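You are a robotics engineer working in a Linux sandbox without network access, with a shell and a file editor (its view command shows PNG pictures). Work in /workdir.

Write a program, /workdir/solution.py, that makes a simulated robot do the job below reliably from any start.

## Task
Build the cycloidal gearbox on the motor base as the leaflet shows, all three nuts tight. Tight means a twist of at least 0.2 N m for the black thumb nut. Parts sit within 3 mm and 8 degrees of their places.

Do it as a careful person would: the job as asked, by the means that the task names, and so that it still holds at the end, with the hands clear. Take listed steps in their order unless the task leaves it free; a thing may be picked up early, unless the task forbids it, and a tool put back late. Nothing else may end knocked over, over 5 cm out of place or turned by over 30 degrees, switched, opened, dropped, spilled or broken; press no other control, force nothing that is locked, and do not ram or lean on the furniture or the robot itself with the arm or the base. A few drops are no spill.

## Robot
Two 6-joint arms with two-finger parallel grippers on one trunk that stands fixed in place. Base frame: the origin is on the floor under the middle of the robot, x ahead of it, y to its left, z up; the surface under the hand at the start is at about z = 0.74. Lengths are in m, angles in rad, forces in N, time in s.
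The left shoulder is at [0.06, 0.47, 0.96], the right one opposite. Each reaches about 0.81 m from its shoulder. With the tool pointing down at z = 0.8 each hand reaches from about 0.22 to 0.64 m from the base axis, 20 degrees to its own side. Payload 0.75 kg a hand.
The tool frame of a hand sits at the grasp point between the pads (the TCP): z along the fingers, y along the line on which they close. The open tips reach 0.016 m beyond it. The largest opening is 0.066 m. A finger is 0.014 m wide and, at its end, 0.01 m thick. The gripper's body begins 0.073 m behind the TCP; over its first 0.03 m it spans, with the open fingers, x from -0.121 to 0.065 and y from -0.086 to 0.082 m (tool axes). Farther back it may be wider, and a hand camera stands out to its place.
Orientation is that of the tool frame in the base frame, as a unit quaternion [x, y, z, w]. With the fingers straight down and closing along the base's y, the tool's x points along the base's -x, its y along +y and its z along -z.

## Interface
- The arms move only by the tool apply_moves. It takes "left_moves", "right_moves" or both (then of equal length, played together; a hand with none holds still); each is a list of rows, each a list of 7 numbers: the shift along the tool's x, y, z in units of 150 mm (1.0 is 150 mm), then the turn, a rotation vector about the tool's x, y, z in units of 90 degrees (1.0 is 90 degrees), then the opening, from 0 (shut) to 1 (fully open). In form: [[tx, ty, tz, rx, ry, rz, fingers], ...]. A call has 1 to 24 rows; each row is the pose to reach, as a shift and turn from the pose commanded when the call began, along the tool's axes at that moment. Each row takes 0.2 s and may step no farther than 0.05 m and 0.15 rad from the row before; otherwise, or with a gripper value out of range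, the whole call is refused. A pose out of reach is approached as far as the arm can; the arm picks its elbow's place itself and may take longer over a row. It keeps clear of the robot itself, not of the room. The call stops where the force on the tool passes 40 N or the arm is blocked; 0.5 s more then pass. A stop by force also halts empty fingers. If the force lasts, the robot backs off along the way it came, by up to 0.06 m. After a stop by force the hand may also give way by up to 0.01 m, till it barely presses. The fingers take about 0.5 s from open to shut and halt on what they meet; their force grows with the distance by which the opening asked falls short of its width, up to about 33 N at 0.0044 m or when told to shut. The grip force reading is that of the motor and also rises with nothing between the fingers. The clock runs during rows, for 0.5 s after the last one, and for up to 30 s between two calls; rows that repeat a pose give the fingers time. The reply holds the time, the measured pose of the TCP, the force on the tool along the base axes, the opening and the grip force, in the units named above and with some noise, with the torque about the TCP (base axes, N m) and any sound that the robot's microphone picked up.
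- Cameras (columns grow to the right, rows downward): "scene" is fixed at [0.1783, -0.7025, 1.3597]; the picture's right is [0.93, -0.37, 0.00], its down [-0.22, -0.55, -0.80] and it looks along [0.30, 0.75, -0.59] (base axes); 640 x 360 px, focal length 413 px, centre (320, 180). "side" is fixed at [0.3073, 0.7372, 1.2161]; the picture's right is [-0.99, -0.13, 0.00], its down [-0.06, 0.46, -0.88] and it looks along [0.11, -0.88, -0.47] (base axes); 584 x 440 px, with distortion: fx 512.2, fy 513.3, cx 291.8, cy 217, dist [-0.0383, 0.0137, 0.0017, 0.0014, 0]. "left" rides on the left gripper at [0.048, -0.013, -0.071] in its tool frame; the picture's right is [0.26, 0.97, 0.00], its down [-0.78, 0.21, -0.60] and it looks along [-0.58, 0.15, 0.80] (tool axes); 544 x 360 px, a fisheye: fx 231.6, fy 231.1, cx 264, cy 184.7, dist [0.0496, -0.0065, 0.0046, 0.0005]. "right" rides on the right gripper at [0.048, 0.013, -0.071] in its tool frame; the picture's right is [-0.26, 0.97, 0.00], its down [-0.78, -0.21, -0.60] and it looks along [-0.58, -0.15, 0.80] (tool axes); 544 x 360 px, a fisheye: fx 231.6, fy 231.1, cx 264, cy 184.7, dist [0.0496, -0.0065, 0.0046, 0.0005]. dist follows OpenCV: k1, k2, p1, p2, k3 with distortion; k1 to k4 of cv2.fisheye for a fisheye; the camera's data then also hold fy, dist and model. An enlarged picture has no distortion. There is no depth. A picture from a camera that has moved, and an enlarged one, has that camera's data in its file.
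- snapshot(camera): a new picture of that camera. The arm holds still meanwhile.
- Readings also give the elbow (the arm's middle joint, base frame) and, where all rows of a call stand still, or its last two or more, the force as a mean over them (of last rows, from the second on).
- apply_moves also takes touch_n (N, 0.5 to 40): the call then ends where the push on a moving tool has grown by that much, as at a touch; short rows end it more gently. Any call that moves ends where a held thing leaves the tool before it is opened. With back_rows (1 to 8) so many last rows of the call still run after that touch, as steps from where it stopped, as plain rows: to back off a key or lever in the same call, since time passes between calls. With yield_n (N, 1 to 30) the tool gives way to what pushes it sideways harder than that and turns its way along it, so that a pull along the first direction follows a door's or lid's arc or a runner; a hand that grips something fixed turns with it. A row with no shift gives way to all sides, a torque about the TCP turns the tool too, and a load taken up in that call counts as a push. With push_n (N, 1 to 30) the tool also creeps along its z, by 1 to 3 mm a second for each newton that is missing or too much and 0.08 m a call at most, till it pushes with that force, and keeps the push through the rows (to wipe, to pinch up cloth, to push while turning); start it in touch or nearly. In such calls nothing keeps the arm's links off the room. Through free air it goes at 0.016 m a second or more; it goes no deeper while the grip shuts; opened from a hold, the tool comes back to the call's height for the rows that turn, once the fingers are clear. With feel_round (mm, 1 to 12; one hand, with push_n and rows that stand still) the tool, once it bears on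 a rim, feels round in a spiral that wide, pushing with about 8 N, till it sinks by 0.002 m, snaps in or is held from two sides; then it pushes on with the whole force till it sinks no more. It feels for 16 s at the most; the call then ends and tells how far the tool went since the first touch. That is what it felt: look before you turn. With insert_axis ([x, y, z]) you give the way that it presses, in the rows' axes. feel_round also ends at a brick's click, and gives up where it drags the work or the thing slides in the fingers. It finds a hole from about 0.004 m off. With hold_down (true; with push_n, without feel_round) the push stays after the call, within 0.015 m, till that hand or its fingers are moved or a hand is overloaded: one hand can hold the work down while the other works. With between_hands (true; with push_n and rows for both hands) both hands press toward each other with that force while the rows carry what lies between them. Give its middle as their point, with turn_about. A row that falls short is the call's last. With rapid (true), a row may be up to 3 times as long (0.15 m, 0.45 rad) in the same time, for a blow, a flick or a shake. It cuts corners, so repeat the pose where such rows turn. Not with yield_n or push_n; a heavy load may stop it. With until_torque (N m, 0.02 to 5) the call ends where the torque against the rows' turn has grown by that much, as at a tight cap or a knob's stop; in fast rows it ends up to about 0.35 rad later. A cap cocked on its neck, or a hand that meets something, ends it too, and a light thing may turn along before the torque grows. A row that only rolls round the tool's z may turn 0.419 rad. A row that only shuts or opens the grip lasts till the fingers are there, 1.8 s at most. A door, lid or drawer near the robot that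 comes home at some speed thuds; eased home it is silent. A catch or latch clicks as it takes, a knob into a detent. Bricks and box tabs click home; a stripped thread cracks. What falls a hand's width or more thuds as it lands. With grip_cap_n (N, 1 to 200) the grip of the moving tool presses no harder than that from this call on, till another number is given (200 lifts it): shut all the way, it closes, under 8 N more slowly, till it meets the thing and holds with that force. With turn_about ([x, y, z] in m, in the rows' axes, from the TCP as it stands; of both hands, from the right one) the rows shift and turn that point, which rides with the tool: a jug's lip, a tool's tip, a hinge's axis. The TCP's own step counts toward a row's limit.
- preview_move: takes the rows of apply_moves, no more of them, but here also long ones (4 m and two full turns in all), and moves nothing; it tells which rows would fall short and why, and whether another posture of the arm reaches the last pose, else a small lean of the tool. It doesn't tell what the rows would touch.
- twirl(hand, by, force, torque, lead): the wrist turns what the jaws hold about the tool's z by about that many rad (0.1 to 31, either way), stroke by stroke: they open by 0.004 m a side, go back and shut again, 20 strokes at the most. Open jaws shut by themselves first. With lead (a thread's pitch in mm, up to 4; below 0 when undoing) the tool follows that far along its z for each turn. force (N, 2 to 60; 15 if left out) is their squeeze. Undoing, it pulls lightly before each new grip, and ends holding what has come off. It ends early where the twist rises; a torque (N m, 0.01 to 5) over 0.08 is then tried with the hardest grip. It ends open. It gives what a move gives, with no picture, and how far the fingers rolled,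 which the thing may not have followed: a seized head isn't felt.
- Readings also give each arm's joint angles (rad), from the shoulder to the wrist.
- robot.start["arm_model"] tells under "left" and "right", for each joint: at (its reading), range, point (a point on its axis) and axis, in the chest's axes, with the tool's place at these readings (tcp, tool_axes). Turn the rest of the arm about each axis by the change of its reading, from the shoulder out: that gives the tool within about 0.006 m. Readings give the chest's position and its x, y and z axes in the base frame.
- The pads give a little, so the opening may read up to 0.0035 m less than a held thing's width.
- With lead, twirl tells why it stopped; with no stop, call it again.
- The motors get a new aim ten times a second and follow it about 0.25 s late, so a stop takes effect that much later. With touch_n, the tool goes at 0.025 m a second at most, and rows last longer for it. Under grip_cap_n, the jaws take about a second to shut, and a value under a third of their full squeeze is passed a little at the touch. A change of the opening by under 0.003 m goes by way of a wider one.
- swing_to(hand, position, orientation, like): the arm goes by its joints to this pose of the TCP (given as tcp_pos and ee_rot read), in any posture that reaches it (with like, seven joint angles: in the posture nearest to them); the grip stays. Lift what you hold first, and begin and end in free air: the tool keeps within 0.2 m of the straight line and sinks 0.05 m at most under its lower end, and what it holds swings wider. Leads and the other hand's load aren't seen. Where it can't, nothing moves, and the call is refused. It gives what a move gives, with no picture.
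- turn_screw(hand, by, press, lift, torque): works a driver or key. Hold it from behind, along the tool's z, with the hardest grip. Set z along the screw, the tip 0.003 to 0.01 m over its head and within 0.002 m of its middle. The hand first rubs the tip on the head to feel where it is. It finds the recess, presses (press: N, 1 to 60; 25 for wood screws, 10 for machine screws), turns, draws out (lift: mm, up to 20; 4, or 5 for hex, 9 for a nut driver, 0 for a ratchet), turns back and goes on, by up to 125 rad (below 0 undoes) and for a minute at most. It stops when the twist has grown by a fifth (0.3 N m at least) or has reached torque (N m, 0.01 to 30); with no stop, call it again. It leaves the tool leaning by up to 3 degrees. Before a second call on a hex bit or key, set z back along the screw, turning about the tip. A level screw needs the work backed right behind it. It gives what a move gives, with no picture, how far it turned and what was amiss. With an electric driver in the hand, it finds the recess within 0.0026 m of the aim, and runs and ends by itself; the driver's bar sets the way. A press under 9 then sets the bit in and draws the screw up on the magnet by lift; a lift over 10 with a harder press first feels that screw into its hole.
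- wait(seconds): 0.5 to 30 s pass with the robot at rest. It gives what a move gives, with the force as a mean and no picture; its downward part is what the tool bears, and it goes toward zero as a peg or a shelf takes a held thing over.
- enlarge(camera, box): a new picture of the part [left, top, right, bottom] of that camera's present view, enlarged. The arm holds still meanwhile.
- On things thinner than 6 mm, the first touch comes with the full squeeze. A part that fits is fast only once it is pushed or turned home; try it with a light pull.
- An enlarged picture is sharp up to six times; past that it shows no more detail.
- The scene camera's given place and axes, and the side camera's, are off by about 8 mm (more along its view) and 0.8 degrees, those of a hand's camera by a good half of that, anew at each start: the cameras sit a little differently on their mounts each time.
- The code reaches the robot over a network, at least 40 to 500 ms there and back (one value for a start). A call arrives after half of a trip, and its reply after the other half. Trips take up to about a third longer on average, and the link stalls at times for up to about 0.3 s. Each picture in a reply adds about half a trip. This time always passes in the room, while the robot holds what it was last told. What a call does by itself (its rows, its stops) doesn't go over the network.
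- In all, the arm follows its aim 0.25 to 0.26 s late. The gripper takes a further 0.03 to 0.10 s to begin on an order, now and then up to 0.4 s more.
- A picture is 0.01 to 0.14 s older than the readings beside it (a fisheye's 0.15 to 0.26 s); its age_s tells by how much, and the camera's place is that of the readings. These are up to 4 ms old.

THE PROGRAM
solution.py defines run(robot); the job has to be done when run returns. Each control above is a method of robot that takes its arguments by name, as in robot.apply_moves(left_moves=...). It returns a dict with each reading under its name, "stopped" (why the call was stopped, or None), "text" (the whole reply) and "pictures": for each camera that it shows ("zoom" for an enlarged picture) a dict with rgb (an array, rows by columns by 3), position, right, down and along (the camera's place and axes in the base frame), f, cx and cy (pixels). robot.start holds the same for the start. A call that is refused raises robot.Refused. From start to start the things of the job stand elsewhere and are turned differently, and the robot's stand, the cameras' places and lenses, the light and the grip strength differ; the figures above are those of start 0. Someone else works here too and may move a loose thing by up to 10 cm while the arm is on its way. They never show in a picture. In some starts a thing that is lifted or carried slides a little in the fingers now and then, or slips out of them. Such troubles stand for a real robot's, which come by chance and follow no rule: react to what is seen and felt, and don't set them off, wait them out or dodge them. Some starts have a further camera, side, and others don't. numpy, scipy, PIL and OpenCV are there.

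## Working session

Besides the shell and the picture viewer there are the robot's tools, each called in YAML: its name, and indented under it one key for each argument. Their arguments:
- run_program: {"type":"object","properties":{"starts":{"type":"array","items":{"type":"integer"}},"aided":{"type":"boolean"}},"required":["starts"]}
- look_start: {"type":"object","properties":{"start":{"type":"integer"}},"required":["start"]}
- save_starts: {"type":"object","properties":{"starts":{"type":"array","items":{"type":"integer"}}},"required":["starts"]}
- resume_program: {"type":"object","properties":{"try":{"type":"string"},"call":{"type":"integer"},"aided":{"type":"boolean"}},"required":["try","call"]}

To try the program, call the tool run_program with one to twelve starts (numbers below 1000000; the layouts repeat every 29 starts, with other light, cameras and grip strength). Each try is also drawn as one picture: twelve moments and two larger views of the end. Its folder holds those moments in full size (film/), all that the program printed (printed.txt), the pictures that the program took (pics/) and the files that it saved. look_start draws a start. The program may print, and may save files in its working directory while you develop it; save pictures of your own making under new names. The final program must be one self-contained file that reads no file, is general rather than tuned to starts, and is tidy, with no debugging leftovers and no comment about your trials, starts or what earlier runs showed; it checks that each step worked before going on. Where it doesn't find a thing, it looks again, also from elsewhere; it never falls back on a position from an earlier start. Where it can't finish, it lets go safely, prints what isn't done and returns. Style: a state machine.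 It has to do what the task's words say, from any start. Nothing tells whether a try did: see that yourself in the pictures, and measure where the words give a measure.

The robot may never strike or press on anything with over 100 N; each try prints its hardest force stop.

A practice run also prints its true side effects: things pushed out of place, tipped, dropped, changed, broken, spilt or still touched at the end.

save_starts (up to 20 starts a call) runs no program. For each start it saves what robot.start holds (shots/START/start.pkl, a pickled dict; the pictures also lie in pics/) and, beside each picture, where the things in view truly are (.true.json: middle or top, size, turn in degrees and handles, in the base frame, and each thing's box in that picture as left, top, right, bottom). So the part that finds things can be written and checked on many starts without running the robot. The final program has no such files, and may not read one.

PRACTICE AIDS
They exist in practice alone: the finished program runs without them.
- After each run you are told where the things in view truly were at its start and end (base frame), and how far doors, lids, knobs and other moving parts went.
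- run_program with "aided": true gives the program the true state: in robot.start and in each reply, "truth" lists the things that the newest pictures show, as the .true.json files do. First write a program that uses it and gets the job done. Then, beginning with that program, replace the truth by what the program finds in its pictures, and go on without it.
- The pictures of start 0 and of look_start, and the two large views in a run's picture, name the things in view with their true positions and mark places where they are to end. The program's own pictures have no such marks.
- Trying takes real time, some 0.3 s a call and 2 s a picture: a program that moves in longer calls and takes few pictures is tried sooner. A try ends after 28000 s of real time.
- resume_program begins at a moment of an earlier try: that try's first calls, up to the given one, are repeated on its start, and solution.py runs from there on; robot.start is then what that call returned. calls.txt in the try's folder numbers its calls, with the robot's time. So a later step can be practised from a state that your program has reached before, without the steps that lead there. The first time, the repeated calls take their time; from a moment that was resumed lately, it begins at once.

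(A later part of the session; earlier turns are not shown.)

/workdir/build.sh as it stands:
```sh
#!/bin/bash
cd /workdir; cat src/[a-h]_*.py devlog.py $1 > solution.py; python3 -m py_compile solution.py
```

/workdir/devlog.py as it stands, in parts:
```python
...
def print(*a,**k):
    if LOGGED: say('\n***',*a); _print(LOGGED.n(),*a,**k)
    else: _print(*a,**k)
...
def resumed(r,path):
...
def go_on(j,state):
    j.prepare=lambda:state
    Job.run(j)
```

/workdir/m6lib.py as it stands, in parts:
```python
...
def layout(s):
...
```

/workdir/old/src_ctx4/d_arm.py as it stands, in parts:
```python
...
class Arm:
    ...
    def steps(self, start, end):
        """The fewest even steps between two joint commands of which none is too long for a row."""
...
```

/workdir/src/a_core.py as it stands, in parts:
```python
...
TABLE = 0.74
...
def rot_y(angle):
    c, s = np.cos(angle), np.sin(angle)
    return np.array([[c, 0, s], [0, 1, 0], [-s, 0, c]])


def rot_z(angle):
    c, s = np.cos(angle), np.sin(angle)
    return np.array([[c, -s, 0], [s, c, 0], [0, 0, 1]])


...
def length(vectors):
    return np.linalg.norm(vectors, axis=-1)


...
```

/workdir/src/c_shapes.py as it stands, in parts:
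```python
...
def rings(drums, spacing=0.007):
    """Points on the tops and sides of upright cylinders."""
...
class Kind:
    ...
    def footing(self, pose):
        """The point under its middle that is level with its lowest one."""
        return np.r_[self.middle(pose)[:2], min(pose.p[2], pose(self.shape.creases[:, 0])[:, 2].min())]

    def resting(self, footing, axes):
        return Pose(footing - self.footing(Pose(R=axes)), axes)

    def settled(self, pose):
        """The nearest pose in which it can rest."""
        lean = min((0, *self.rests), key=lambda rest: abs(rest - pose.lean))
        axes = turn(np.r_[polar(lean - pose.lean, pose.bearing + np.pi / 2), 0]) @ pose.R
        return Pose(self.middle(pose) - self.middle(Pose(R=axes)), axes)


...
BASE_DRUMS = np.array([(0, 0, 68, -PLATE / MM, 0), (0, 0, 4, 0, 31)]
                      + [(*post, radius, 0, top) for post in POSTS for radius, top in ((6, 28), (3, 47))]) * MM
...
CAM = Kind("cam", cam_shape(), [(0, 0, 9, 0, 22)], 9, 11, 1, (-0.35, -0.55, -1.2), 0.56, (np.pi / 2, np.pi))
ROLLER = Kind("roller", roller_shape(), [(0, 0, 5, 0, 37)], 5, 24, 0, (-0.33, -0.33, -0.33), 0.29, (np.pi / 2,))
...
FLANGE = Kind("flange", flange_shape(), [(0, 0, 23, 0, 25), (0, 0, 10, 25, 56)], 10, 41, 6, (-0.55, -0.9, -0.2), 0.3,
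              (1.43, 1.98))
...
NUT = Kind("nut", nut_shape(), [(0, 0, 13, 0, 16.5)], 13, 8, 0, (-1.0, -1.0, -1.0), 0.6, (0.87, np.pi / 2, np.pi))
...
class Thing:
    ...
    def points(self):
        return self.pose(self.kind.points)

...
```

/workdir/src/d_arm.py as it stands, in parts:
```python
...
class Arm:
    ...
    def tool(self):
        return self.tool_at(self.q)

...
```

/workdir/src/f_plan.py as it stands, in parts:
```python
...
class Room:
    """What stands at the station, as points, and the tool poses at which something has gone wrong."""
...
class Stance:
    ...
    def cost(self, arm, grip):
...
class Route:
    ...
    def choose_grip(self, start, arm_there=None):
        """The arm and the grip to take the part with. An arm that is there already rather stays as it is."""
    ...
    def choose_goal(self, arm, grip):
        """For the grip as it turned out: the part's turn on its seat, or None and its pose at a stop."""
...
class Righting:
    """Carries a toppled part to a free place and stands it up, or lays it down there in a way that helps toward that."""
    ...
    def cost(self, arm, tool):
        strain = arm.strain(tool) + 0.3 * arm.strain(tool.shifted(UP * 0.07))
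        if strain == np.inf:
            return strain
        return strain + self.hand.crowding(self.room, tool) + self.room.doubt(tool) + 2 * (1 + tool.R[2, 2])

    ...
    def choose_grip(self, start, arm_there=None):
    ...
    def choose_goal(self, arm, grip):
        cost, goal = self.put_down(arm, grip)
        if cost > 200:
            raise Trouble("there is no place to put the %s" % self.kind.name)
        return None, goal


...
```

```bash
cd /workdir && cat src/d_arm.py; cat dev.py w0.py show.py
```

```text
# ---------------------------------------------------------------- one arm

class Trouble(Exception):
    """A step did not go as it should."""


class Arm:
    """One arm: its readings, a model of their errors, and moves that allow for joint friction."""

    LOW = np.array([-3.0, -1.75, 0.32, -2.9, 0.1, -2.98])
    HIGH = np.array([3.0, 1.215, 2.9, 2.9, 2.15, 2.98])
    MARGIN = np.array([0.14, 0.025, 0.14, 0.14, 0.1, 0.14])
    # The root's shift and turn, joint offsets, sag under gravity, the camera's shift and turn.
    ERROR_SPREAD = np.r_[[0.003] * 3, 0.004, 0.004, 0.03, 0.02, 0.02, [0.05] * 3,
                         0.001, 0.002, 0.005, 0.005, [0.006] * 3, [0.008] * 3]
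    # How far the command leads a joint whose angle grows or shrinks, and the part that grows with its load.
    LEAD = np.array([[2, -1, 0, 3, 2, 3], [-2, -14, 0, -3, -5, -3]]) / 1000
    LEAD_BY_LOAD = np.array([[0, -0.5, 0, 0, 0, 0], [0, -3.5, -3.0, 0, 0, 0]]) / 1000
    CRUISE = 0.94
    # The front and the top of the trunk's deck, which the robot keeps its hands clear of.
    DECK = np.array([0.18, 0.833])

    def __init__(self, robot, name):
        self.robot, self.name, self.side = robot, name, SIDES[name]
        self.signs = np.array([-self.side, 1, 1, -self.side, 1, -self.side])
        self.shoulder = np.add(robot.start["chest position"], robot.start["arm_model"][name]["point"][1])
        self.lens = robot.start["pictures"][name]
        self.errors = np.zeros(len(self.ERROR_SPREAD))
        self.sightings = []
        self.opening = 1.0
        self.parked = False
        self.read(robot.start)
        self.aim = self.q.copy()

    # Readings and their errors.

    def read(self, reply):
        """Takes the joint angles from a reply, refined by the more exact reading of the tool's pose."""
        q = np.array(reply[self.name + "_joint angles"])[[0, 1, 3, 4, 5, 6]] * self.signs
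        tool = Pose(reply[self.name + "_tcp_pos"], Rotation.from_quat(reply[self.name + "_ee_rot"]).as_matrix())
        weights = np.repeat([6.0, 0.75], 3)
        slopes = jacobian(self.shoulder, q) * weights[:, None]
        gap = tool.minus(chain(self.shoulder, q)[0]) * weights
        self.q = q + np.linalg.solve(slopes.T @ slopes + np.eye(6), slopes.T @ gap)
        self.width = reply[self.name + "_width"]
        self.torque = np.array(reply[self.name + "_ft_torque"])
        self.fell_short = "out of reach" in reply["text"]
        if reply.get("stopped"):
            raise Trouble(reply["stopped"])

    def grips(self, width):
        return abs(self.width + 0.001 - width) < 0.0035

    def twist(self):
        """The twist that resists a clockwise turn of what the hand grips, by the lesser of two readings."""
        axis = self.tool.R[:, 2]
        return min(self.torque[2], self.torque @ axis / axis[2])

    def offsets(self, q, errors):
        return np.r_[0, errors[6:11]] + np.r_[0, errors[11:15], 0] * gravity_torques(q)

    def root(self, errors):
        return Pose(self.shoulder).nudged(errors[:6])

    def tool_at(self, q, errors=None):
        errors = self.errors if errors is None else errors
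        return self.root(errors) @ chain(np.zeros(3), q + self.offsets(q, errors))[0]

    def mount(self, errors=None):
        return camera_mount(self.side).nudged((self.errors if errors is None else errors)[15:])

    @property
    def tool(self):
        return self.tool_at(self.q)

    def joints_for(self, tool):
        """The readings at which the tool truly has this pose, or None where the arm cannot take it."""
        q = solve_joints(np.zeros(3), self.root(self.errors).inverse() @ tool)
        if q is None:
            return None
        q = wrap(q - self.offsets(q, self.errors))
        return q if (q > self.LOW).all() and (q < self.HIGH).all() else None

    def strain(self, tool):
        """How awkward a pose is: steeply more near the deck, without end near a joint's limit or a stretched elbow."""
        q = self.joints_for(tool)
        if q is None or (q < self.LOW + self.MARGIN).any() or (q > self.HIGH - self.MARGIN).any():
            return np.inf
        excess = np.array([q[1] - 1.05, 0.95 - q[2], 0.7 - q[2], abs(q[3]), 0.6 - q[4], abs(q[5])])
        gaps = chain(self.shoulder, q)[0](SKIN)[:, ::2] - self.DECK
        gap = (length(np.maximum(gaps, 0)) + np.minimum(gaps.max(1), 0)).min()
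        return np.maximum(excess, 0) ** 2 @ [30, 3, 40, 0.3, 4, 0.03] + np.exp(min((0.008 - gap) / 0.003, 9))

    def heading(self, point):
        return np.arctan2(*(point - self.shoulder)[1::-1])

    def within_reach(self, tool):
        """The joints for this pose, drawn toward the shoulder as far as need be."""
        inward = -np.r_[polar(1, self.heading(tool.p)), 0]
        for distance in np.arange(0, 0.4, 0.003):
            q = self.joints_for(tool.shifted(inward * distance))
            if q is not None:
                return q
        raise Trouble("the %s arm cannot take a pose" % self.name)

    def note(self, view, fit, landmark):
        """Keeps a sighting of the base, or of the fingers, for the calibration."""
        axes = np.kron(np.eye(2), view.pose.R)
        floor = np.diag(np.repeat([2e-4, 1e-3], 3) ** 2)
        spread = np.linalg.inv(axes.T @ fit.information @ axes + np.eye(6)) + floor
        weights = np.linalg.cholesky(np.linalg.inv(spread)).T
        self.sightings.append((view.q, landmark, view.pose.inverse() @ fit.pose, weights))

    def sighted(self, landmark):
        return sum(sighting[1] == landmark for sighting in self.sightings)

    def misfits(self, errors, base):
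        """How far each sighting is from what these errors imply, in its own spreads."""
        camera = self.mount(errors).inverse()
        rows = [errors / self.ERROR_SPREAD]
        for q, landmark, seen, weights in self.sightings:
            thing = self.tool_at(q, errors).inverse() @ base if landmark == "base" else Pose()
            rows.append(weights @ (camera @ thing).minus(seen))
        return np.concatenate(rows)

    # Pictures.

    def photograph(self, *balls):
        """An enlargement that holds these (centre, radius) balls, or with none the camera's whole view."""
        reply = (self.robot.enlarge(camera=self.name, box=self.frame(balls)) if balls
                 else self.robot.snapshot(camera=self.name))
        picture, = reply["pictures"].values()
        view = View(picture, Pose())
        view.q, view.width = self.q, self.width
        view.turn = turn_of((chain(self.shoulder, self.q)[0] @ camera_mount(self.side)).R.T @ picture_pose(picture).R)
        return self.register(view)

    def register(self, view):
        """Gives a view the pose that the error model now implies, and masks the fingers in it."""
        tool = self.tool_at(view.q)
        view.pose = tool @ self.mount() @ Pose(R=turn(view.turn if length(view.turn) > 0.01 else np.zeros(3)))
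        view.covered[:] = 0
        for hull in finger_hulls(view.width):
            view.cover(tool(hull))
        return view

    def between_fingers(self, view):
        """The view for what lies wholly between the fingers: only the one on the camera's side can hide that."""
        view = copy.copy(view)
        view.covered = np.zeros_like(view.covered)
        view.cover(self.tool(finger_hull(view.width, -self.side)), 2)
        return view

    def frame(self, balls):
        lens = View(self.lens, self.tool @ self.mount())
        points = np.concatenate([centre + radius * np.r_[lens.pose.R.T, -lens.pose.R.T] for centre, radius in balls])
        pixels = np.clip(lens.project(points), 0, lens.size)
        low, high = pixels.min(0), pixels.max(0)
        half = min(max((high - low).max() / 2 + 3, 35), 150)
        middle = np.clip((low + high) / 2, half, lens.size - half)
        return [int(v) for v in np.r_[middle - half, middle + half]]

    def gaze(self, eye, target, lower=0.0):
        """The tool pose that has the camera at eye and the target just over the gap between the fingertips."""
        ray, gap = np.subtract(target, eye), UP * 0.03 - self.mount().p
        tilt = np.arctan2(length(ray[:2]), -ray[2]) - np.arctan2(-gap[0], gap[2]) + lower
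        level = leaning(0, tilt) @ gap
        return self.eye_at(eye, leaning(np.arctan2(ray[1], ray[0]) - np.arctan2(level[1], max(level[0], 0.04)), tilt))

    def eye_at(self, eye, axes):
        return Pose(eye - axes @ self.mount().p, axes)

    # Commands.

    def play(self, steps, openings, **options):
        """Sends poses, given from the commanded one, as the rows of one call."""
        rows = [[*(step[:3] / 0.15), *(step[3:] / (np.pi / 2)), opening] for step, opening in zip(steps, openings)]
        self.parked, self.opening = False, openings[-1]
        self.read(self.robot.apply_moves(**{self.name + "_moves": np.array(rows).tolist()}, **options))

    def send(self, aims):
        """Plays joint commands, with rows in between where a step would be too long."""
        aims = np.concatenate([self.divide(last, aim) for last, aim in zip([self.aim, *aims], aims)])
        for batch in np.array_split(aims, -(-len(aims) // 22)):
            start = chain(self.shoulder, self.aim)[0].inverse()
            steps = [(start @ chain(self.shoulder, aim)[0]).minus(Pose()) for aim in batch]
            self.play(steps, [self.opening] * len(steps))
            self.aim = batch[-1]
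            if self.fell_short:
                raise Trouble("the %s arm falls short of a pose" % self.name)

    def divide(self, start, end):
        """The fewest even steps between two joint commands of which none is too long for a row."""
        for count in itertools.count(1):
            aims = np.linspace(start, end, count + 1)
            tools = [chain(self.shoulder, aim)[0] for aim in aims]
            steps = np.array([after.minus(before) for before, after in zip(tools, tools[1:])])
            if length(steps[:, :3]).max() < 0.047 and length(steps[:, 3:]).max() < 0.143:
                return aims[1:]

    def swing(self, tool):
        """Goes through free air by the joints. This also makes the command known."""
        q = self.within_reach(tool)
        read = chain(self.shoulder, q)[0]
        self.read(self.robot.swing_to(hand=self.name, position=read.p.tolist(),
                                      orientation=Rotation.from_matrix(read.R).as_quat().tolist(),
                                      like=np.insert(q * self.signs, 2, 0.0).tolist()))
        self.aim = q

    def set_width(self, width, force=200):
        self.play([np.zeros(6)], [min(width / SPAN, 1.0)], grip_cap_n=force)

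    def roll(self, angle):
        """Turns the last joint alone."""
        count = int(abs(angle) / 0.41) + 1
        self.play([np.r_[0, 0, 0, 0, 0, angle * (k + 1) / count] for k in range(count)], [self.opening] * count)
        self.aim = self.aim + np.eye(6)[5] * angle

    # Moves.

    def leads(self, q):
        return self.LEAD + self.LEAD_BY_LOAD * gravity_torques(q)

    def steady(self):
        """Sets each command midway in its joint's friction, so that the arm does not creep."""
        self.send([self.q + self.leads(self.q).mean(0)])

    def sweep(self, poses):
        """Moves the command as from the first of these tool poses through the others."""
        path = np.array([self.within_reach(pose) for pose in poses])
        self.send(list(path[1:] - path[0] + self.aim))

    def follow(self, path):
        """Moves through joint readings, each command leading its joint by the friction."""
        path = np.array([self.q, *path])
        ways, anchor, aims = np.full(6, -1), self.q, []
        for k, q in enumerate(path):
            toward = path[max(k, 1)]
            moving = abs(toward - anchor) > 4e-4
            ways, anchor = np.where(moving, toward < anchor, ways), np.where(moving, toward, anchor)
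            aims.append(q + np.where(ways < 0, self.aim - self.q, self.leads(q)[ways, range(6)]))
        self.send(aims + aims[-1:])

    def line(self, start, goal, speed):
        """Joint readings along the straight way between two tool poses, at so many m/s."""
        way = goal.minus(start)
        count = int(max(length(way[:3]), length(way[3:]) * 0.15) / (0.2 * speed)) + 1
        return [self.within_reach(start.nudged(way * (k + 1) / count)) for k in range(count)]

    def go(self, *legs):
        """Moves straight through (pose, speed) legs and returns by how much the last pose was missed."""
        path, start = [], self.tool
        for goal, speed in legs:
            path, start = path + self.line(start, goal, speed), goal
        self.follow(path)
        return self.tool.minus(start)

    def descend(self, over, goal, speed):
        """Comes down on a pose by way of another one, at which the joints get time to arrive."""
        self.go(*[(over, speed)] * 3, (goal, 0.025))
        self.settle(goal)

    def settle(self, goal):
        """Corrects a small miss. Where friction leaves the tool short, the next try aims a little beyond."""
        miss, beyond = self.tool.p - goal.p, np.zeros(3)
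        for tolerance in (0.0022, 0.0028, 0.0033, 0.0038):
            if length(miss) < tolerance:
                return
            self.go((goal.shifted(beyond), 0.015))
            before, miss = miss, self.tool.p - goal.p
            beyond = np.where(miss * before > 0, np.clip(beyond - miss, -0.003, 0.003), 0)
        if length(miss) > 0.005 or miss[2] > 0.004:
            raise Trouble("the fingers of the %s hand do not get round the part" % self.name)

    def lift(self, height):
        self.go((self.tool.shifted(UP * height), 0.06))

    def travel(self, goal, height=CRUISE, slack=0.009):
        """Goes up to a height, across by the joints, and down to within some slack of a tool pose."""
        def raised(pose):
            return pose.shifted(UP * max(0.0, height - pose.p[2]))

        way = goal.minus(self.tool)
        if length(way[:2]) < 0.012 and length(way[3:]) < 0.2:
            height = max(goal.p[2], self.tool.p[2])
        brake = goal.shifted(UP * np.clip(height - goal.p[2], 0, 0.03))
        for _ in range(2):
            path = self.line(self.tool, raised(self.tool), 0.12)
            end = self.within_reach(raised(goal))
            count = int(max(abs(end - path[-1]) / [0.07, 0.07, 0.08, 0.12, 0.12, 0.13])) + 2
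            path += [self.within_reach(raised(self.tool_at(q))) for q in np.linspace(path[-1], end, count)[1:]]
            self.follow(path + self.line(self.tool_at(end), brake, 0.1) + self.line(brake, goal, 0.04))
            miss = self.tool.minus(self.tool_at(self.within_reach(goal)))
            if length(miss[:3] * [1, 1, 0.6]) < slack and length(miss[3:]) < 5.5 * slack:
                return
            self.withdraw()
        raise Trouble("the %s arm does not arrive" % self.name)

    def visit(self, goal, height=CRUISE):
        """Travels to a pose in free air, which need not be met closely."""
        self.travel(goal, height, 0.025)

    def withdraw(self):
        """Rises straight up without relying on the command, which is unknown after a stop, and resets it."""
        count = max(1, int((self.CRUISE + 0.02 - self.tool.p[2]) / 0.015))
        self.play([np.r_[UP @ self.tool.R * 0.015 * (k + 1), 0, 0, 0] for k in range(count)], [self.opening] * count)
        self.swing(self.tool.shifted(UP * 0.02))

    def rest_pose(self):
        return Pose([0.26, 0.42 * self.side, 1.06], leaning(-0.2 * self.side, 0))

    def park(self):
        if not self.parked:
            self.visit(self.rest_pose(), 1.0)
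            self.parked = True


def calibrate(arms, base):
    """Fits the arms' error models and the base's pose to all sightings. Returns that pose."""
    def misfits(x):
        return np.concatenate([arm.misfits(errors, standing(x[:2], x[2]))
                               for arm, errors in zip(arms, np.split(x[3:], len(arms)))])

    x = np.concatenate([base.p[:2], [base.yaw]] + [arm.errors for arm in arms])
    x = least_squares(misfits, x, x_scale=0.01, max_nfev=15).x
    for arm, errors in zip(arms, np.split(x[3:], len(arms))):
        arm.errors = errors
    return standing(x[:2], x[2])
import pickle,glob,os,sys,time
for f in sorted(glob.glob('/workdir/src/[a-h]_*.py')): exec(compile(open(f).read(),f,'exec'))
exec(open('/workdir/devlog.py').read())
from mont import mont
np.set_printoptions(suppress=True,precision=4,linewidth=200)
def draw(view,items,k=1,g=0.7,solids=()):
    im=(255*(view.rgb[:,:,::-1]/255.)**g).astype(np.uint8); im=cv2.resize(im,None,fx=k,fy=k,interpolation=cv2.INTER_CUBIC)
    for n,(shape,pose) in enumerate(items):
        for u in outline_in(view,shape,pose,solids)[1]: cv2.circle(im,tuple(np.round(((u+.5)*k-.5)*16).astype(int).tolist()),14,[(0,0,255),(0,255,255),(255,255,0),(255,0,255)][n%4],-1,cv2.LINE_AA,4)
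    return im
def crop(im,view,p,r,k=1,size=500):
    u=(view.project(p)+.5)*k; R=r*view.scale(p)*k
    return cv2.warpAffine(im,np.array([[size/2/R,0,size/2-u[0]*size/2/R],[0,size/2/R,size/2-u[1]*size/2/R]]),(size,size),flags=cv2.INTER_LINEAR)
def load(run):
    d=glob.glob(f'/workdir/runs/{run:03d}_*')[0] if isinstance(run,int) else run
    log,notes=_loads(d+'/log.pkl'); fs=sorted(glob.glob(d+'/pics/*.png'),key=lambda f:int(os.path.basename(f).split('_')[0])); 
    first=[f for f in fs if os.path.basename(f).startswith('000_')]; rest=fs[len(fs)-sum(len(l[2].get('pictures') or {}) for l in log[1:]):]; i=0
    for n,(name,k,r,t) in enumerate(log):
        for cam,p in (r.get('pictures') or {}).items():
            if n==0: p['file']=d+f'/pics/000_{cam}.png'
            else: p['file']=rest[i]; i+=1
    return log,notes
def pic(log,n,cam=None):
    P=log[n][2]['pictures']; p=dict(P[cam] if cam else list(P.values())[0]); p['rgb']=cv2.imread(p['file'])[:,:,::-1]; return p
loads=_loads

def noted(run,tags=None):
    log,notes=load(run); out=[]
    for n in notes:
        if 'view' in n and (tags is None or n['tag'] in tags):
            k=n['n']
            while not log[k][2].get('pictures'): k-=1
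            v=View(pic(log,k),n['view'][0]); v.q,v.width,v.turn=n['view'][1:4]; v.note=n; v.call=k
            if len(n['view'])>4: v.covered=cv2.imdecode(n['view'][4],0)
            out.append(v)
    return out
def shot(v,size=400,items=None,r=None,k=2):
    items=items or [(getattr(s,'shape',s),p) for s,p in v.note['items']]
    kind,p=v.note['items'][-1]; h=getattr(kind,'height',0); r=r or max(getattr(kind,'radius',.068),h/2)*1.25
    im=crop(draw(v,items,k),v,p(UP*h/2),r,k,size); cv2.putText(im,'%d %s'%(v.call,v.note['tag']),(2,12),0,.45,(0,255,255)); return im
if 'Job' not in globals():
    class Job: pass
from sv import *
def after(n):
    run='runs/043_start%d'%n; log,_=loads(run+'/log.pkl'); hi=len(log)-1
    lo=int([l for l in open(run+'/printed.txt') if 'SURVEY' in l][0].split()[0])+1
    log,notes=load(run); j=loads(run+'/ck_after.pkl'); V=[]; T={}
    for m in range(lo,hi+1):
        name,k,r,t=log[m]
        tt=r.get('truth') or []
        for x in (tt.get('things',[]) if isinstance(tt,dict) else tt): T[(x['name'],*np.round(x['centre'][:2],2))]=x
        if name=='snapshot':
            a=[x for x in j.arms if x.name==k['camera']][0]; q=m
            while a.name+'_joint angles' not in log[q][2]: q-=1
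            a.read({**log[q][2],'stopped':None})
            v=View(pic(log,m),Pose()); v.q,v.width,v.turn=a.q,a.width,np.zeros(3); v.call=m; V.append(a.register(v))
    return j,V,list(T.values())
if __name__=='__main__':
    ims=[]
    for n in range(4):
        j,V,T=after(n); top=TableTop(V,j.station,placed(BASE_DRUMS,j.base)); ims.append(cv2.resize(topim(top),None,fx=1.7,fy=1.7))
        if n==0: print([x for x in T if 'roller' in x['name']][:2])
        print(j.base.p,[(t.kind.name[:2],*t.pose.p[:2].round(3).tolist()) for t in j.loose])
    mont(ims,'/tmp/a.png',2)
import sys,re
# show.py run lo hi [width]
w=int(sys.argv[4]) if len(sys.argv)>4 else 330
on=False
for l in open('runs/'+sys.argv[1]+'/trace.txt'):
    m=re.match(r'\s*(\d+) t\d+ ',l)
    if m: on=int(sys.argv[2])<=int(m.group(1))<=int(sys.argv[3])
    if on: print(re.sub(r' t\d+ ',' ',l.rstrip(),count=1)[:w])
```

```bash
cd /workdir && for f in z1 z2 z3 z4 z5; do echo "== $f"; cat $f.py; done; python3 show.py 042_start21 55 100 300; ls runs/042_start21 | head -30; cat m6lib.py | head -30; cat w3.py
```

```text
== z1
def tru(j):
    T=j.robot.last_truth; p=(j.base@j.seat.pose).p
    n=[t for t in T if 'nut' in t['name'] and length(np.array(t['centre'][:2])-p[:2])<0.02]; b=[t for t in T if 'motor' in t['name']]
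    say('TRUE',[(t['centre'][2],t['yaw'],t['tilt']) for t in n],[(t['centre'][:2],t['yaw']) for t in b])
def steady(a):
    leads=a.LEAD+a.LEAD_BY_LOAD*gravity_torques(a.q); a.send([a.q+leads.mean(0)])
class X(Job):
    count=0
    def top(s,turns,depth,rows=10,radius=0.0085):
        head=(s.seen@s.nut_pose())(UP*0.0165); arm=s.arm
        def at(angle,dz): return Pose(head+np.r_[polar(radius,angle),dz]-s.axes@[0.0076,0,0.016],s.axes)
        a0=arm.heading(head)+np.pi/2
        arm.go((at(a0,0.006),0.04),(at(a0,-depth),0.03)); t0=_time.time()
        for part in range(int(turns/2+0.99)):
            ks=np.arange(part*2*rows,min((part+1)*2*rows,int(turns*rows)))+1
            arm.follow([arm.within_reach(at(a0-2*np.pi*k/rows,-depth-0.001*k/rows)) for k in ks])
            say('tip',_mm(arm.tool([0.0076,0,0.016])-head),s.robot.log[-1][2][arm.name+'_contact_force'])
        say('real %.0f'%(_time.time()-t0))
        arm.go((arm.tool.shifted(UP*0.012),0.04),(Pose(head+UP*0.03-s.axes@[0.0076,0,0.016]-np.r_[polar(0.015,arm.heading(head)),0],s.axes),0.05))
        b=s.nut_height; s.nut_height=s.measure(s.nut_pose())[1]; tru(s); say('\n    TOP turns',turns,'depth',depth,'rows',rows,'gain',_mm(b-s.nut_height),'height',_mm(s.nut_height),'\n')
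        return (b-s.nut_height)/turns
    def stroke(s,tool,steps,size,speed,dz=0.0,way=1,each=False):
        arm=s.arm; tool=tool.shifted((s.seen@s.nut_pose())(UP*NUT_HEAD)-tool(UP*NUT_DEPTH)); centre=tool(UP*NUT_DEPTH); tool=tool.shifted(UP*dz)
        angle=-way*steps*size/2; first=turned_about(tool,centre,-angle); t0=_time.time()
        arm.go((first.shifted(UP*0.02),0.06),(first,0.03)); s.grip_nut(200); say('F',s.robot.log[-1][2][arm.name+'_gripper_force'])
        for k in range(steps):
            a=angle+way*size*np.linspace(0,1,int(size/speed)+2)[1:]; angle=a[-1]
            arm.follow([arm.within_reach(turned_about(tool,centre,-x)) for x in a]); arm.twist()
            if each: arm.photograph((centre,0.05)); tru(s)
        arm.set_width(NUT_OPENING); arm.twist(); arm.go((arm.tool.shifted(UP*0.02),0.05),(tool.shifted(UP*0.025),0.1))
        s.nut_height=s.measure(s.nut_pose())[1]; tru(s); say('\n    STROKE',steps,size,speed,dz,way,'real %.0f'%(_time.time()-t0),'\n')
    def screw(s):
        say('\nSCREW',s.robot.n()); s.robot.checkpoint(s)
        head=(s.base@s.nut_pose())(UP*NUT_HEAD); arm,tool=screwing_pose(s.arms,head); s.use(arm)
        tilt=np.arccos(-tool.R[2,2]); s.axes=leaning(arm.heading(head),max(tilt+0.1,0.25)); say(arm.name,'tilt %.2f'%tilt)
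        arm.opening=0.0; arm.travel(Pose(head+UP*0.035-s.axes@[0.0076,0,0.016]-np.r_[polar(0.015,arm.heading(head)),0],s.axes)); s.nut_height=s.measure(s.nut_pose())[1]; tru(s)
        tests=[(0.003,10),(0.006,10),(0.009,10)] if s.count==0 else [(0.006,7),(0.006,16)]
        s.count+=1
        gains=[s.top(2,*t) for t in tests]; best=tests[int(np.argmax(gains))]
        if max(gains)>0.0003:
            for _ in range(3):
                if s.top(min(4,max(1,round((s.nut_height-NUT_HOME)/max(gains)+0.7))),*best)<0.00005: break
        arm.opening=NUT_OPENING/SPAN
        while s.nut_height>NUT_HOME+0.0006:
            tool=s.approach_nut(); arm.go((tool.shifted(UP*0.02),0.02),(tool.shifted(UP*0.001),0.03)); steady(arm)
            angle=2*np.pi*((s.nut_height-NUT_HOME)/NUT_PITCH-0.3); count=int(angle/STROKE)+1
            for stroke in range(count):
                arm.roll(-angle/count*(1 if stroke else 0.5)); say(_mm(arm.tool.p-tool.p)); s.grip_nut(8); arm.roll(angle/count); arm.twist(); arm.set_width(NUT_OPENING)
            arm.lift(0.025); arm.roll(-angle/count/2); s.nut_height=s.measure(s.nut_pose())[1]; tru(s); say('\n')
        tool=s.approach_nut()
        for k in range(3): s.stroke(tool,1,1.0,0.13)
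        s.stroke(tool,1,1.0,0.04)
        s.stroke(tool,1,1.0,0.13,-0.003)
        s.stroke(tool,1,1.0,0.13,0.003)
        if s.count==1:
            s.stroke(tool,5,0.085,0.13); s.stroke(tool,10,0.09,0.13,0,-1,True)
        if s.count==2: s.steps=[]; return s.finish
        return s.complete(s.nut_pose())
    def choose(s):
        if s.steps and s.steps[0][0].kind is NUT and s.count==1: s.steps[0]=s.steps[0][:1]
        return Job.choose(s)
    def recover(s):
        if s.setbacks>2: return None
        return Job.recover(s)
def main(r):
    j=X(r); j.steps=j.steps[4:]; j.run()
== z2
def steady(a):
    leads=a.LEAD+a.LEAD_BY_LOAD*gravity_torques(a.q); a.send([a.q+leads.mean(0)])
class X(Job):
    def yaw(s,shot=True):
        if shot: s.arm.photograph((s.base.p+UP*0.02,0.08))
        T=s.robot.last_truth; p=(s.base@s.seat.pose).p
        n=[t for t in T if 'nut' in t['name'] and length(np.array(t['centre'][:2])-p[:2])<0.025]; b=[t for t in T if 'motor' in t['name'] or 'cover' in t['name']]
        c=[t['yaw'] for t in b if 'cover' in t['name']]
        s.where=[(t['centre'][:2],t['yaw']) for t in b][:1]
        return n[0]['yaw']-c[0]
    def past(s): return (s.y0-s.yaw()+180)%360-180
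    def at(s,a): return turned_about(s.tool,s.centre,-a)
    def start(s,a,dz=0,dx=0,tilt=0):
        arm=s.arm; arm.set_width(NUT_OPENING) if arm.opening==0 else 0
        s.tool=Pose(s.centre+UP*dz,leaning(arm.heading(s.centre),s.tilt+tilt))@Pose([-dx,0,-NUT_DEPTH]); s.a=a
        arm.go((arm.tool.shifted(UP*0.004),0.05),(s.at(a).shifted(UP*0.004),0.1),(s.at(a),0.02)); steady(arm)
    def turn(s,by,speed):
        aa=s.a+np.linspace(0,by,int(abs(by)/speed)+2)[1:]; off=s.arm.aim-s.arm.within_reach(s.at(s.a)); s.a=aa[-1]
        s.arm.send([s.arm.within_reach(s.at(x))+off for x in aa])
    def loosen(s):
        for _ in range(6):
            p=s.past()
            if p<-8: break
            s.start(0.7); s.grip_nut(200)
            for k in range(3):
                s.turn(-0.45,0.05 if p>5 else 0.14); p=s.past(); say('L',p)
                if p<-8: break
        if p<-14: s.start(0); s.grip_nut(200); s.turn(np.radians(-12-p),0.14)
        say('from',s.past(),s.where,'\n')
    def screw(s):
        say('\nSCREW',s.robot.n()); s.robot.checkpoint(s)
        tool=s.approach_nut(); arm=s.arm; s.y0=s.yaw(); s.centre=(s.seen@Pose([*s.seat.pose.p[:2],NUT_HOME+NUT_HEAD])).p; s.tilt=np.arccos(-tool.R[2,2])
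        s.start(0,0.002)
        for stroke in range(7):
            arm.roll(-5.2*(1 if stroke else 0.5)); say(_mm(arm.tool.p-s.tool.p)); s.grip_nut(14); arm.roll(5.2); arm.twist(); arm.set_width(NUT_OPENING)
        arm.roll(-2.6); arm.lift(0.02); s.nut_height=s.measure(s.nut_pose())[1]; s.centre=(s.seen@Pose([*s.seat.pose.p[:2],NUT_HOME+NUT_HEAD])).p
        p=s.past(); p=p-360 if p>40 else p; say('\nafter long',p,_mm(s.nut_height),'t',int(_time.time()-s.robot.t0))
        while p<-16:
            by=min(1.6,np.radians(-14-p)); s.start(-by/2); s.grip_nut(200); s.turn(by,0.14); p=s.past(); p=p-360 if p>40 else p
        say('\nF',s.robot.log[-2][2][arm.name+'_gripper_force'],'RAMP'); s.start(-0.5); s.grip_nut(200)
        for k in range(22): s.turn(0.035,0.14); say('%.3f'%arm.q[5],'%.2f'%arm.torque[2],s.past(),'|')
        s.robot.checkpoint(s); say('\n'); s.loosen()
        def test(name,f,**k):
            t0=_time.time(); s.start(-0.7,**k); f(); say('\nTEST',name,k,'T%.2f'%arm.torque[2],'past',s.past(),'real %.0f'%(_time.time()-t0)); open('trace.txt','w').write(''.join(_LINES))
        def normal(): s.grip_nut(200); s.turn(1.4,0.14)
        def quick(): s.grip_nut(200); arm.roll(1.6)
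        def snap():
            arm.set_width(0.05); arm.roll(-1.2); arm.play([np.r_[0,0,0,0,0,0.4*(k+1)] for k in range(6)],[0.75]+[0]*5,grip_cap_n=200); arm.aim=arm.aim+np.eye(6)[5]*2.4
        def slow(): s.grip_nut(200); s.turn(1.4,0.02)
        tests=[('normal',normal,{}),('quick',quick,{}),('deep',normal,dict(dz=-0.002)),('high',normal,dict(dz=0.005)),('back',normal,dict(dx=-0.0035)),('front',normal,dict(dx=0.008)),('tilt',normal,dict(tilt=0.35)),('snap',snap,{})]
        for name,f,k in tests:
            try: test(name,f,**k)
            except Trouble as e: say('TROUBLE',name,e); s.back_off(); s.approach_nut()
            arm.set_width(NUT_OPENING); arm.lift(0.02); s.measure(s.nut_pose()); s.centre=(s.seen@Pose([*s.seat.pose.p[:2],NUT_HOME+NUT_HEAD])).p; s.loosen()
        test('slow',slow); test('slow',slow); say(s.where)
        arm.set_width(NUT_OPENING); arm.lift(0.03)
    def recover(s):
        if s.setbacks>1 or s.nut_height: return None
        return Job.recover(s)
def main(r):
    j=X(r); j.steps=j.steps[4:]; j.run()
== z3
class X(Job):
    extra=0
    def yaw(s):
        T=s.robot.last_truth; p=(s.base@s.seat.pose).p
        n=[t for t in T if 'nut' in t['name'] and length(np.array(t['centre'][:2])-p[:2])<0.025]; c=[t for t in T if 'cover' in t['name']]
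        return (n[0]['yaw']-c[0]['yaw'],n[0]['centre'][2],c[0]['yaw']) if n and c else (0,0,0)
    def measure(s):
        f=Job.measure(s)
        if s.seat.kind is NUT:
            y=s.yaw()
            if not s.spun: s.y0=y[0]
            say('PAST',(s.y0-y[0]+180)%360-180,y[1:])
        return f
    def complete(s):
        if s.seat.kind is NUT and not s.setbacks:
            mode=len(s.steps[0]); arm=s.arm; say('\nEXTRA',mode,'F',max(l[2].get(arm.name+'_gripper_force',0) for l in s.robot.log[-30:]))
            for k in range(2):
                sp=s.approach_nut(); say('tilt',sp.tilt)
                if mode==3:
                    s.twists=[0.2]; Job.tighten(s); continue
                g=sp.spinning() if sp.tilt>0.1 else sp.tightening(0)
                arm.go((g.shifted(UP*0.02),0.05),(g,0.02)); arm.steady(); arm.roll(-1.8); s.grip_nut(200)
                if mode==2: arm.roll(3.6)
                else:
                    try: arm.play([np.r_[0,0,0,0,0,1.2*min(k+1,3)] for k in range(4)],[0]*4,rapid=True); arm.aim=arm.aim+np.eye(6)[5]*3.6
                    except s.robot.Refused as e: say(e); arm.roll(3.6)
                arm.set_width(NUT_OPENING); arm.roll(-1.8); arm.lift(0.025)
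            s.approach_nut()
        return Job.complete(s)
    def choose(s):
        if s.steps and s.setbacks>=3 and not s.things(s.steps[0][0].kind):
            print('SKIP',s.steps[0][0].kind.name); s.steps[0].pop(); s.steps=[x for x in s.steps if x]; s.setbacks=0; return s.choose
        return Job.choose(s)
def main(r):
    X(r).run()
== z4
def main(r):
    arms=[Arm(r,n) for n in ('right','left')]
    for a in arms: a.swing(a.rest_pose())
    out=[]; rng=np.random.default_rng(1)
    for a,N in ((arms[1],420),(arms[0],180)):
        a.swing(Pose([0.33,0.15*a.side,1.0],leaning(-0.6*a.side,0.1)))
        cmd=chain(a.shoulder,a.aim)[0]; k=0
        while k<N:
            p=np.array([rng.uniform(0.17,0.34),rng.uniform(-0.15,0.42)*a.side,0]); R=leaning(rng.uniform(-np.pi,np.pi),rng.uniform(-0.1,0.85))
            zs=np.arange(0.96,0.745,-0.01); poses=[Pose(p+UP*z,R) for z in zs]
            if any(a.strain(x)>8 for x in poses[::3]): continue
            steps=[(cmd.inverse()@x).minus(Pose()) for x in poses]
            rows=[[*(s[:3]/0.15),*(s[3:]/(np.pi/2)),0.4] for s in steps]
            try: t=r.preview_move(**{a.name+'_moves':np.array(rows).tolist()})['text']
            except r.Refused as e: t='REF '+str(e)
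            out.append((a.name,p,R,zs,t)); k+=1
            if k<4: print(t[:600])
        a.swing(a.rest_pose())
    _pickle.dump(out,open('probe.pkl','wb'))
== z5
class X(Job):
    def yaw(s):
        T=s.robot.last_truth; p=(s.base@s.seat.pose).p
        n=[t for t in T if 'nut' in t['name'] and length(np.array(t['centre'][:2])-p[:2])<0.025]; c=[t for t in T if 'cover' in t['name']]
        return (n[0]['yaw']-c[0]['yaw'],n[0]['centre'][2],c[0]['yaw']) if n and c else (0,0,0)
    def measure(s):
        f=Job.measure(s)
        if s.seat.kind is NUT:
            y=s.yaw()
            if not s.sunk: s.y0=y[0]
            say('PAST',(s.y0-y[0]+180)%360-180,y[1:])
        return f
    def choose(s):
        if s.steps and s.setbacks>=4 and not s.things(s.steps[0][0].kind):
            print('SKIP',s.steps[0][0].kind.name); s.steps[0].pop(); s.steps=[x for x in s.steps if x]; s.setbacks=0; return s.choose
        return Job.choose(s)
def main(r):
    X(r).run()
  61 take_stock [('co', 0.572, -0.251), ('di', 0.578, 0.148), ('fl', 0.31, -0.003), ('ca', 0.443, 0.101), ('nu', 0.362, -0.237), ('nu', 0.443, -0.227), ('nu', 0.326, -0.337), ('ro', 0.568, -0.007), ('ro', 0.274, -0.074), ('ro', 0.328, -0.053), ('ro', 0.599, -0.079), ('ro', 0.592, -0.116), ('ro', 0.2
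61 choose plan left tilt 0.47 cost 0.7
  61 approach cam [0.443 0.101] look 0.88 (2.2,0.9,1.5,1223.4) plan left tilt 0.47 cost 0.7 look 0.89 (-0.3,0.0,0.2,-7.1) plan left tilt 0.47 cost 0.7
  66 take go (0.8,-0.4,1.3) look 0.89 (0.1,0.2,-0.2,43.8) go (0.2,0.6,0.2) w16.8 go (-1.2,0.7,-1.0)
  71 bring
*** Setback: the cam is not in the fingers
  71 recover w7.8
  75 survey
calls.txt
ck_105.pkl
ck_108.pkl
ck_141.pkl
ck_144.pkl
ck_177.pkl
ck_180.pkl
ck_213.pkl
ck_246.pkl
ck_249.pkl
ck_283.pkl
ck_316.pkl
ck_349.pkl
ck_61.pkl
ck_71.pkl
film
film.png
log.pkl
pics
printed.txt
solution.py
trace.txt
from m1 import *
j0=loads('runs/031_start2/ck_61.pkl'); arms=j0.arms
for a in arms: a.errors=a.errors*0
def layout(s):
    tr=truth(s); b=[t for t in tr if t['name']=='motor base']
    if not b: b=[dict(centre={1:(.455,-.17),6:(.455,.03),17:(.405,.03),19:(.505,-.07)}[s],yaw=-90)]
    base=standing(b[0]['centre'],np.radians(b[0]['yaw']+90)); things=[]
    for t in tr:
        if t['name'] in KN: things.append(Thing(KN[t['name']],Pose([*t['centre'][:2],TABLE],rot_z(np.radians(t['yaw']+180)))))
    h=([t['centre'] for t in tr if t['name']=='roller holder']+[base.p+[-.115,.19,0]])[0]
    wood=np.array([[h[0]+x,h[1]+y,TABLE+0.018] for x in np.arange(-.036,.037,.006) for y in np.arange(-.07,.071,.006)])
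    return base,things,wood
from w0 import *
NAME={'cam':'brass cam','roller':'steel roller','nut':'black thumb nut','flange':'purple output flange','disc':'green lobed disc','cover':'clear cover'}
n=int(sys.argv[1])
j,V,T=after(n); top=TableTop(V,j.station,placed(BASE_DRUMS,j.base))
off=j.base.p[:2]-[x for x in T if x['name']=='motor base'][0]['centre'][:2]
for kind in (CAM,ROLLER,NUT,DISC):
    R=[x for x in T if x['name']==NAME[kind.name]]; t=time.time()
    others=[Thing(k,Pose([*(np.array(x['centre'][:2])+off),TABLE])).points() for k in KINDS if k is not kind for x in T if x['name']==NAME[k.name] and x['centre'][2]<0.8]
    taken=np.concatenate([j.base(rings(BASE_DRUMS)),*others])
    M=sorted(top.matches(kind,taken,True),key=lambda m:-m[0]); o=[]; used=set()
    for c,p in M:
        m=kind.middle(p); d=[length(m[:2]-off-x['centre'][:2]) for x in R]; k=int(np.argmin(d))
        if d[k]<0.012:
            if k not in used: o.append('T%.2f(l%.0f/%d)'%(c,np.degrees(p.lean),R[k]['tilt']))
            used.add(k)
        elif c>0.7: o.append('f%.2f(l%.0f %.2f,%.2f)'%(c,np.degrees(p.lean),*(m-j.station)[:2]))
    print(n,kind.name,len(M),'%.0fs'%(time.time()-t),' '.join(o),'MISSED',[(x['centre'],x['tilt']) for k,x in enumerate(R) if k not in used],flush=True)
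```

```bash
cd /workdir && cat > z7.py <<'E'
def main(r):
    j=resumed(r,'/workdir/runs/042_start21/ck_71.pkl'); j.steps=j.steps[:1]
    go_on(j,j.recover)
E
./build.sh z7.py
cat > aa1.py <<'E'
from m6lib import *
rng=np.random.default_rng(int(sys.argv[1]))
for it in range(int(sys.argv[2])):
    s=int(rng.integers(20)); base,things,wood=layout(s)
    kind=[ROLLER,ROLLER,CAM,NUT,FLANGE][it%5]
    pts=np.concatenate([base(rings(BASE_DRUMS)),wood,*[t.points() for t in things]])
    while True:
        p=np.r_[base.p[:2]+rng.uniform(-.2,.2,2)*[.9,1.3],TABLE]
        if length(pts[:,:2]-p[:2]).min()>kind.size+0.002 and p[0]>0.25: break
    lean=rng.choice(kind.rests); pose=kind.resting(p,rot_z(rng.uniform(0,6.28))@rot_y(lean))
    room=Room(base.p,pts,[]); o=[]; t=time.time()
    if kind is ROLLER:
        a=np.arctan2(p[1]-(.47 if p[1]>0 else -.47),p[0]-.06)
    try:
        for k in range(4):
            R=Righting(arms,room,kind)
            class St: pass
            St.pose=pose
            if kind is ROLLER and np.cos(pose.bearing-np.pi)<0: pose=St.pose=kind.resting(kind.footing(pose),rot_z(np.pi)@pose.R)
            arm,grip=R.choose_grip(St); tool=pose@grip
            goal=R.choose_goal(arm,grip)[1]
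            o.append('%s t%.2f c%.1f -> lean %.2f t%.2f c%.1f'%(arm.name[0],np.arccos(-tool.R[2,2]),R.cost(arm,tool),goal.lean,np.arccos(-(goal@grip).R[2,2]),R.cost(arm,goal@grip)))
            pose=kind.settled(goal)
            if pose.lean<0.1: break
    except Trouble as e: o.append(str(e))
    print(s,kind.name,'l%.2f'%lean,p[:2].round(2),'%.0fs'%(time.time()-t),' | '.join(o),flush=True)
E
(timeout 900 python3 aa1.py 1 40 > /tmp/aa1.txt 2>&1 &) ; sleep 20; cat /tmp/aa1.txt
```

```text
9 roller l1.57 [ 0.47 -0.16] 9s r t0.40 c0.9 -> lean 1.57 t0.40 c0.7 | r t0.50 c2.1 -> lean 0.00 t1.07 c1.8
10 roller l1.57 [ 0.32 -0.02] 4s r t0.70 c5.6 -> lean 0.00 t0.87 c1.2
10 cam l1.57 [ 0.55 -0.08] 2s r t0.40 c0.6 -> lean 0.20 t0.97 c1.7
```

resume_program:
  try: "042_start21"
  call: 71

```text
start 21: the program ran to its end; ended at 394 s after 70 calls; force stops 0; side effects: none; picture: runs/044_start21/film.png
truly, at the start (base frame, m): brass cam middle [0.442, 0.105, 0.751], turned -109.0 degrees; steel roller middle [0.568, -0.003, 0.758], turned -93.0 degrees; steel roller middle [0.479, 0.161, 0.758], turned 113.0 degrees; steel roller middle [0.283, -0.147, 0.758], turned 115.0 degrees; steel roller middle [0.328, -0.052, 0.758], turned 168.0 degrees; steel roller middle [0.593, -0.11, 0.758], turned -69.0 degrees; steel roller middle [0.598, -0.075, 0.758], turned 39.0 degrees; steel roller middle [0.273, -0.072, 0.758], turned -41.0 degrees; green lobed disc middle [0.577, 0.153, 0.751], turned 60.0 degrees; purple output flange middle [0.309, -0.002, 0.768], turned -17.0 degrees; clear cover middle [0.58, -0.235, 0.75], turned -31.0 degrees; black thumb nut middle [0.363, -0.234, 0.748], turned -6.0 degrees; black thumb nut middle [0.327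, -0.334, 0.748], turned -145.0 degrees; black thumb nut middle [0.443, -0.223, 0.748], turned 162.0 degrees; roller holder middle [0.34, 0.12, 0.749], turned -90.0 degrees; motor base middle [0.455, -0.07, 0.795], turned -90.0 degrees
truly, at the end (base frame, m): brass cam middle [0.455, -0.072, 0.815], turned -90.0 degrees; steel roller middle [0.568, -0.003, 0.758], turned -93.0 degrees; steel roller middle [0.479, 0.161, 0.758], turned 113.0 degrees; steel roller middle [0.283, -0.147, 0.758], turned 115.0 degrees; steel roller middle [0.328, -0.052, 0.758], turned 168.0 degrees; steel roller middle [0.593, -0.11, 0.758], turned -69.0 degrees; steel roller middle [0.598, -0.075, 0.758], turned 39.0 degrees; steel roller middle [0.273, -0.072, 0.758], turned -41.0 degrees; green lobed disc middle [0.577, 0.153, 0.751], turned 60.0 degrees; purple output flange middle [0.309, -0.002, 0.768], turned -17.0 degrees; clear cover middle [0.58, -0.235, 0.75], turned -31.0 degrees; black thumb nut middle [0.363, -0.234, 0.748], turned -6.0 degrees; black thumb nut middle [0.327, -0.334, 0.748], turned -145.0 degrees; black thumb nut middle [0.443, -0.223, 0.748], turned 162.0 degrees; blue lock pin middle [0.331, 0.408, 0.755], turned -90.0 degrees; blue lock pin middle [0.331, 0.452, 0.755], turned -90.0 degrees
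70 The gearbox is built and its three nuts are tight.
70 calls 70 real 226 s
```

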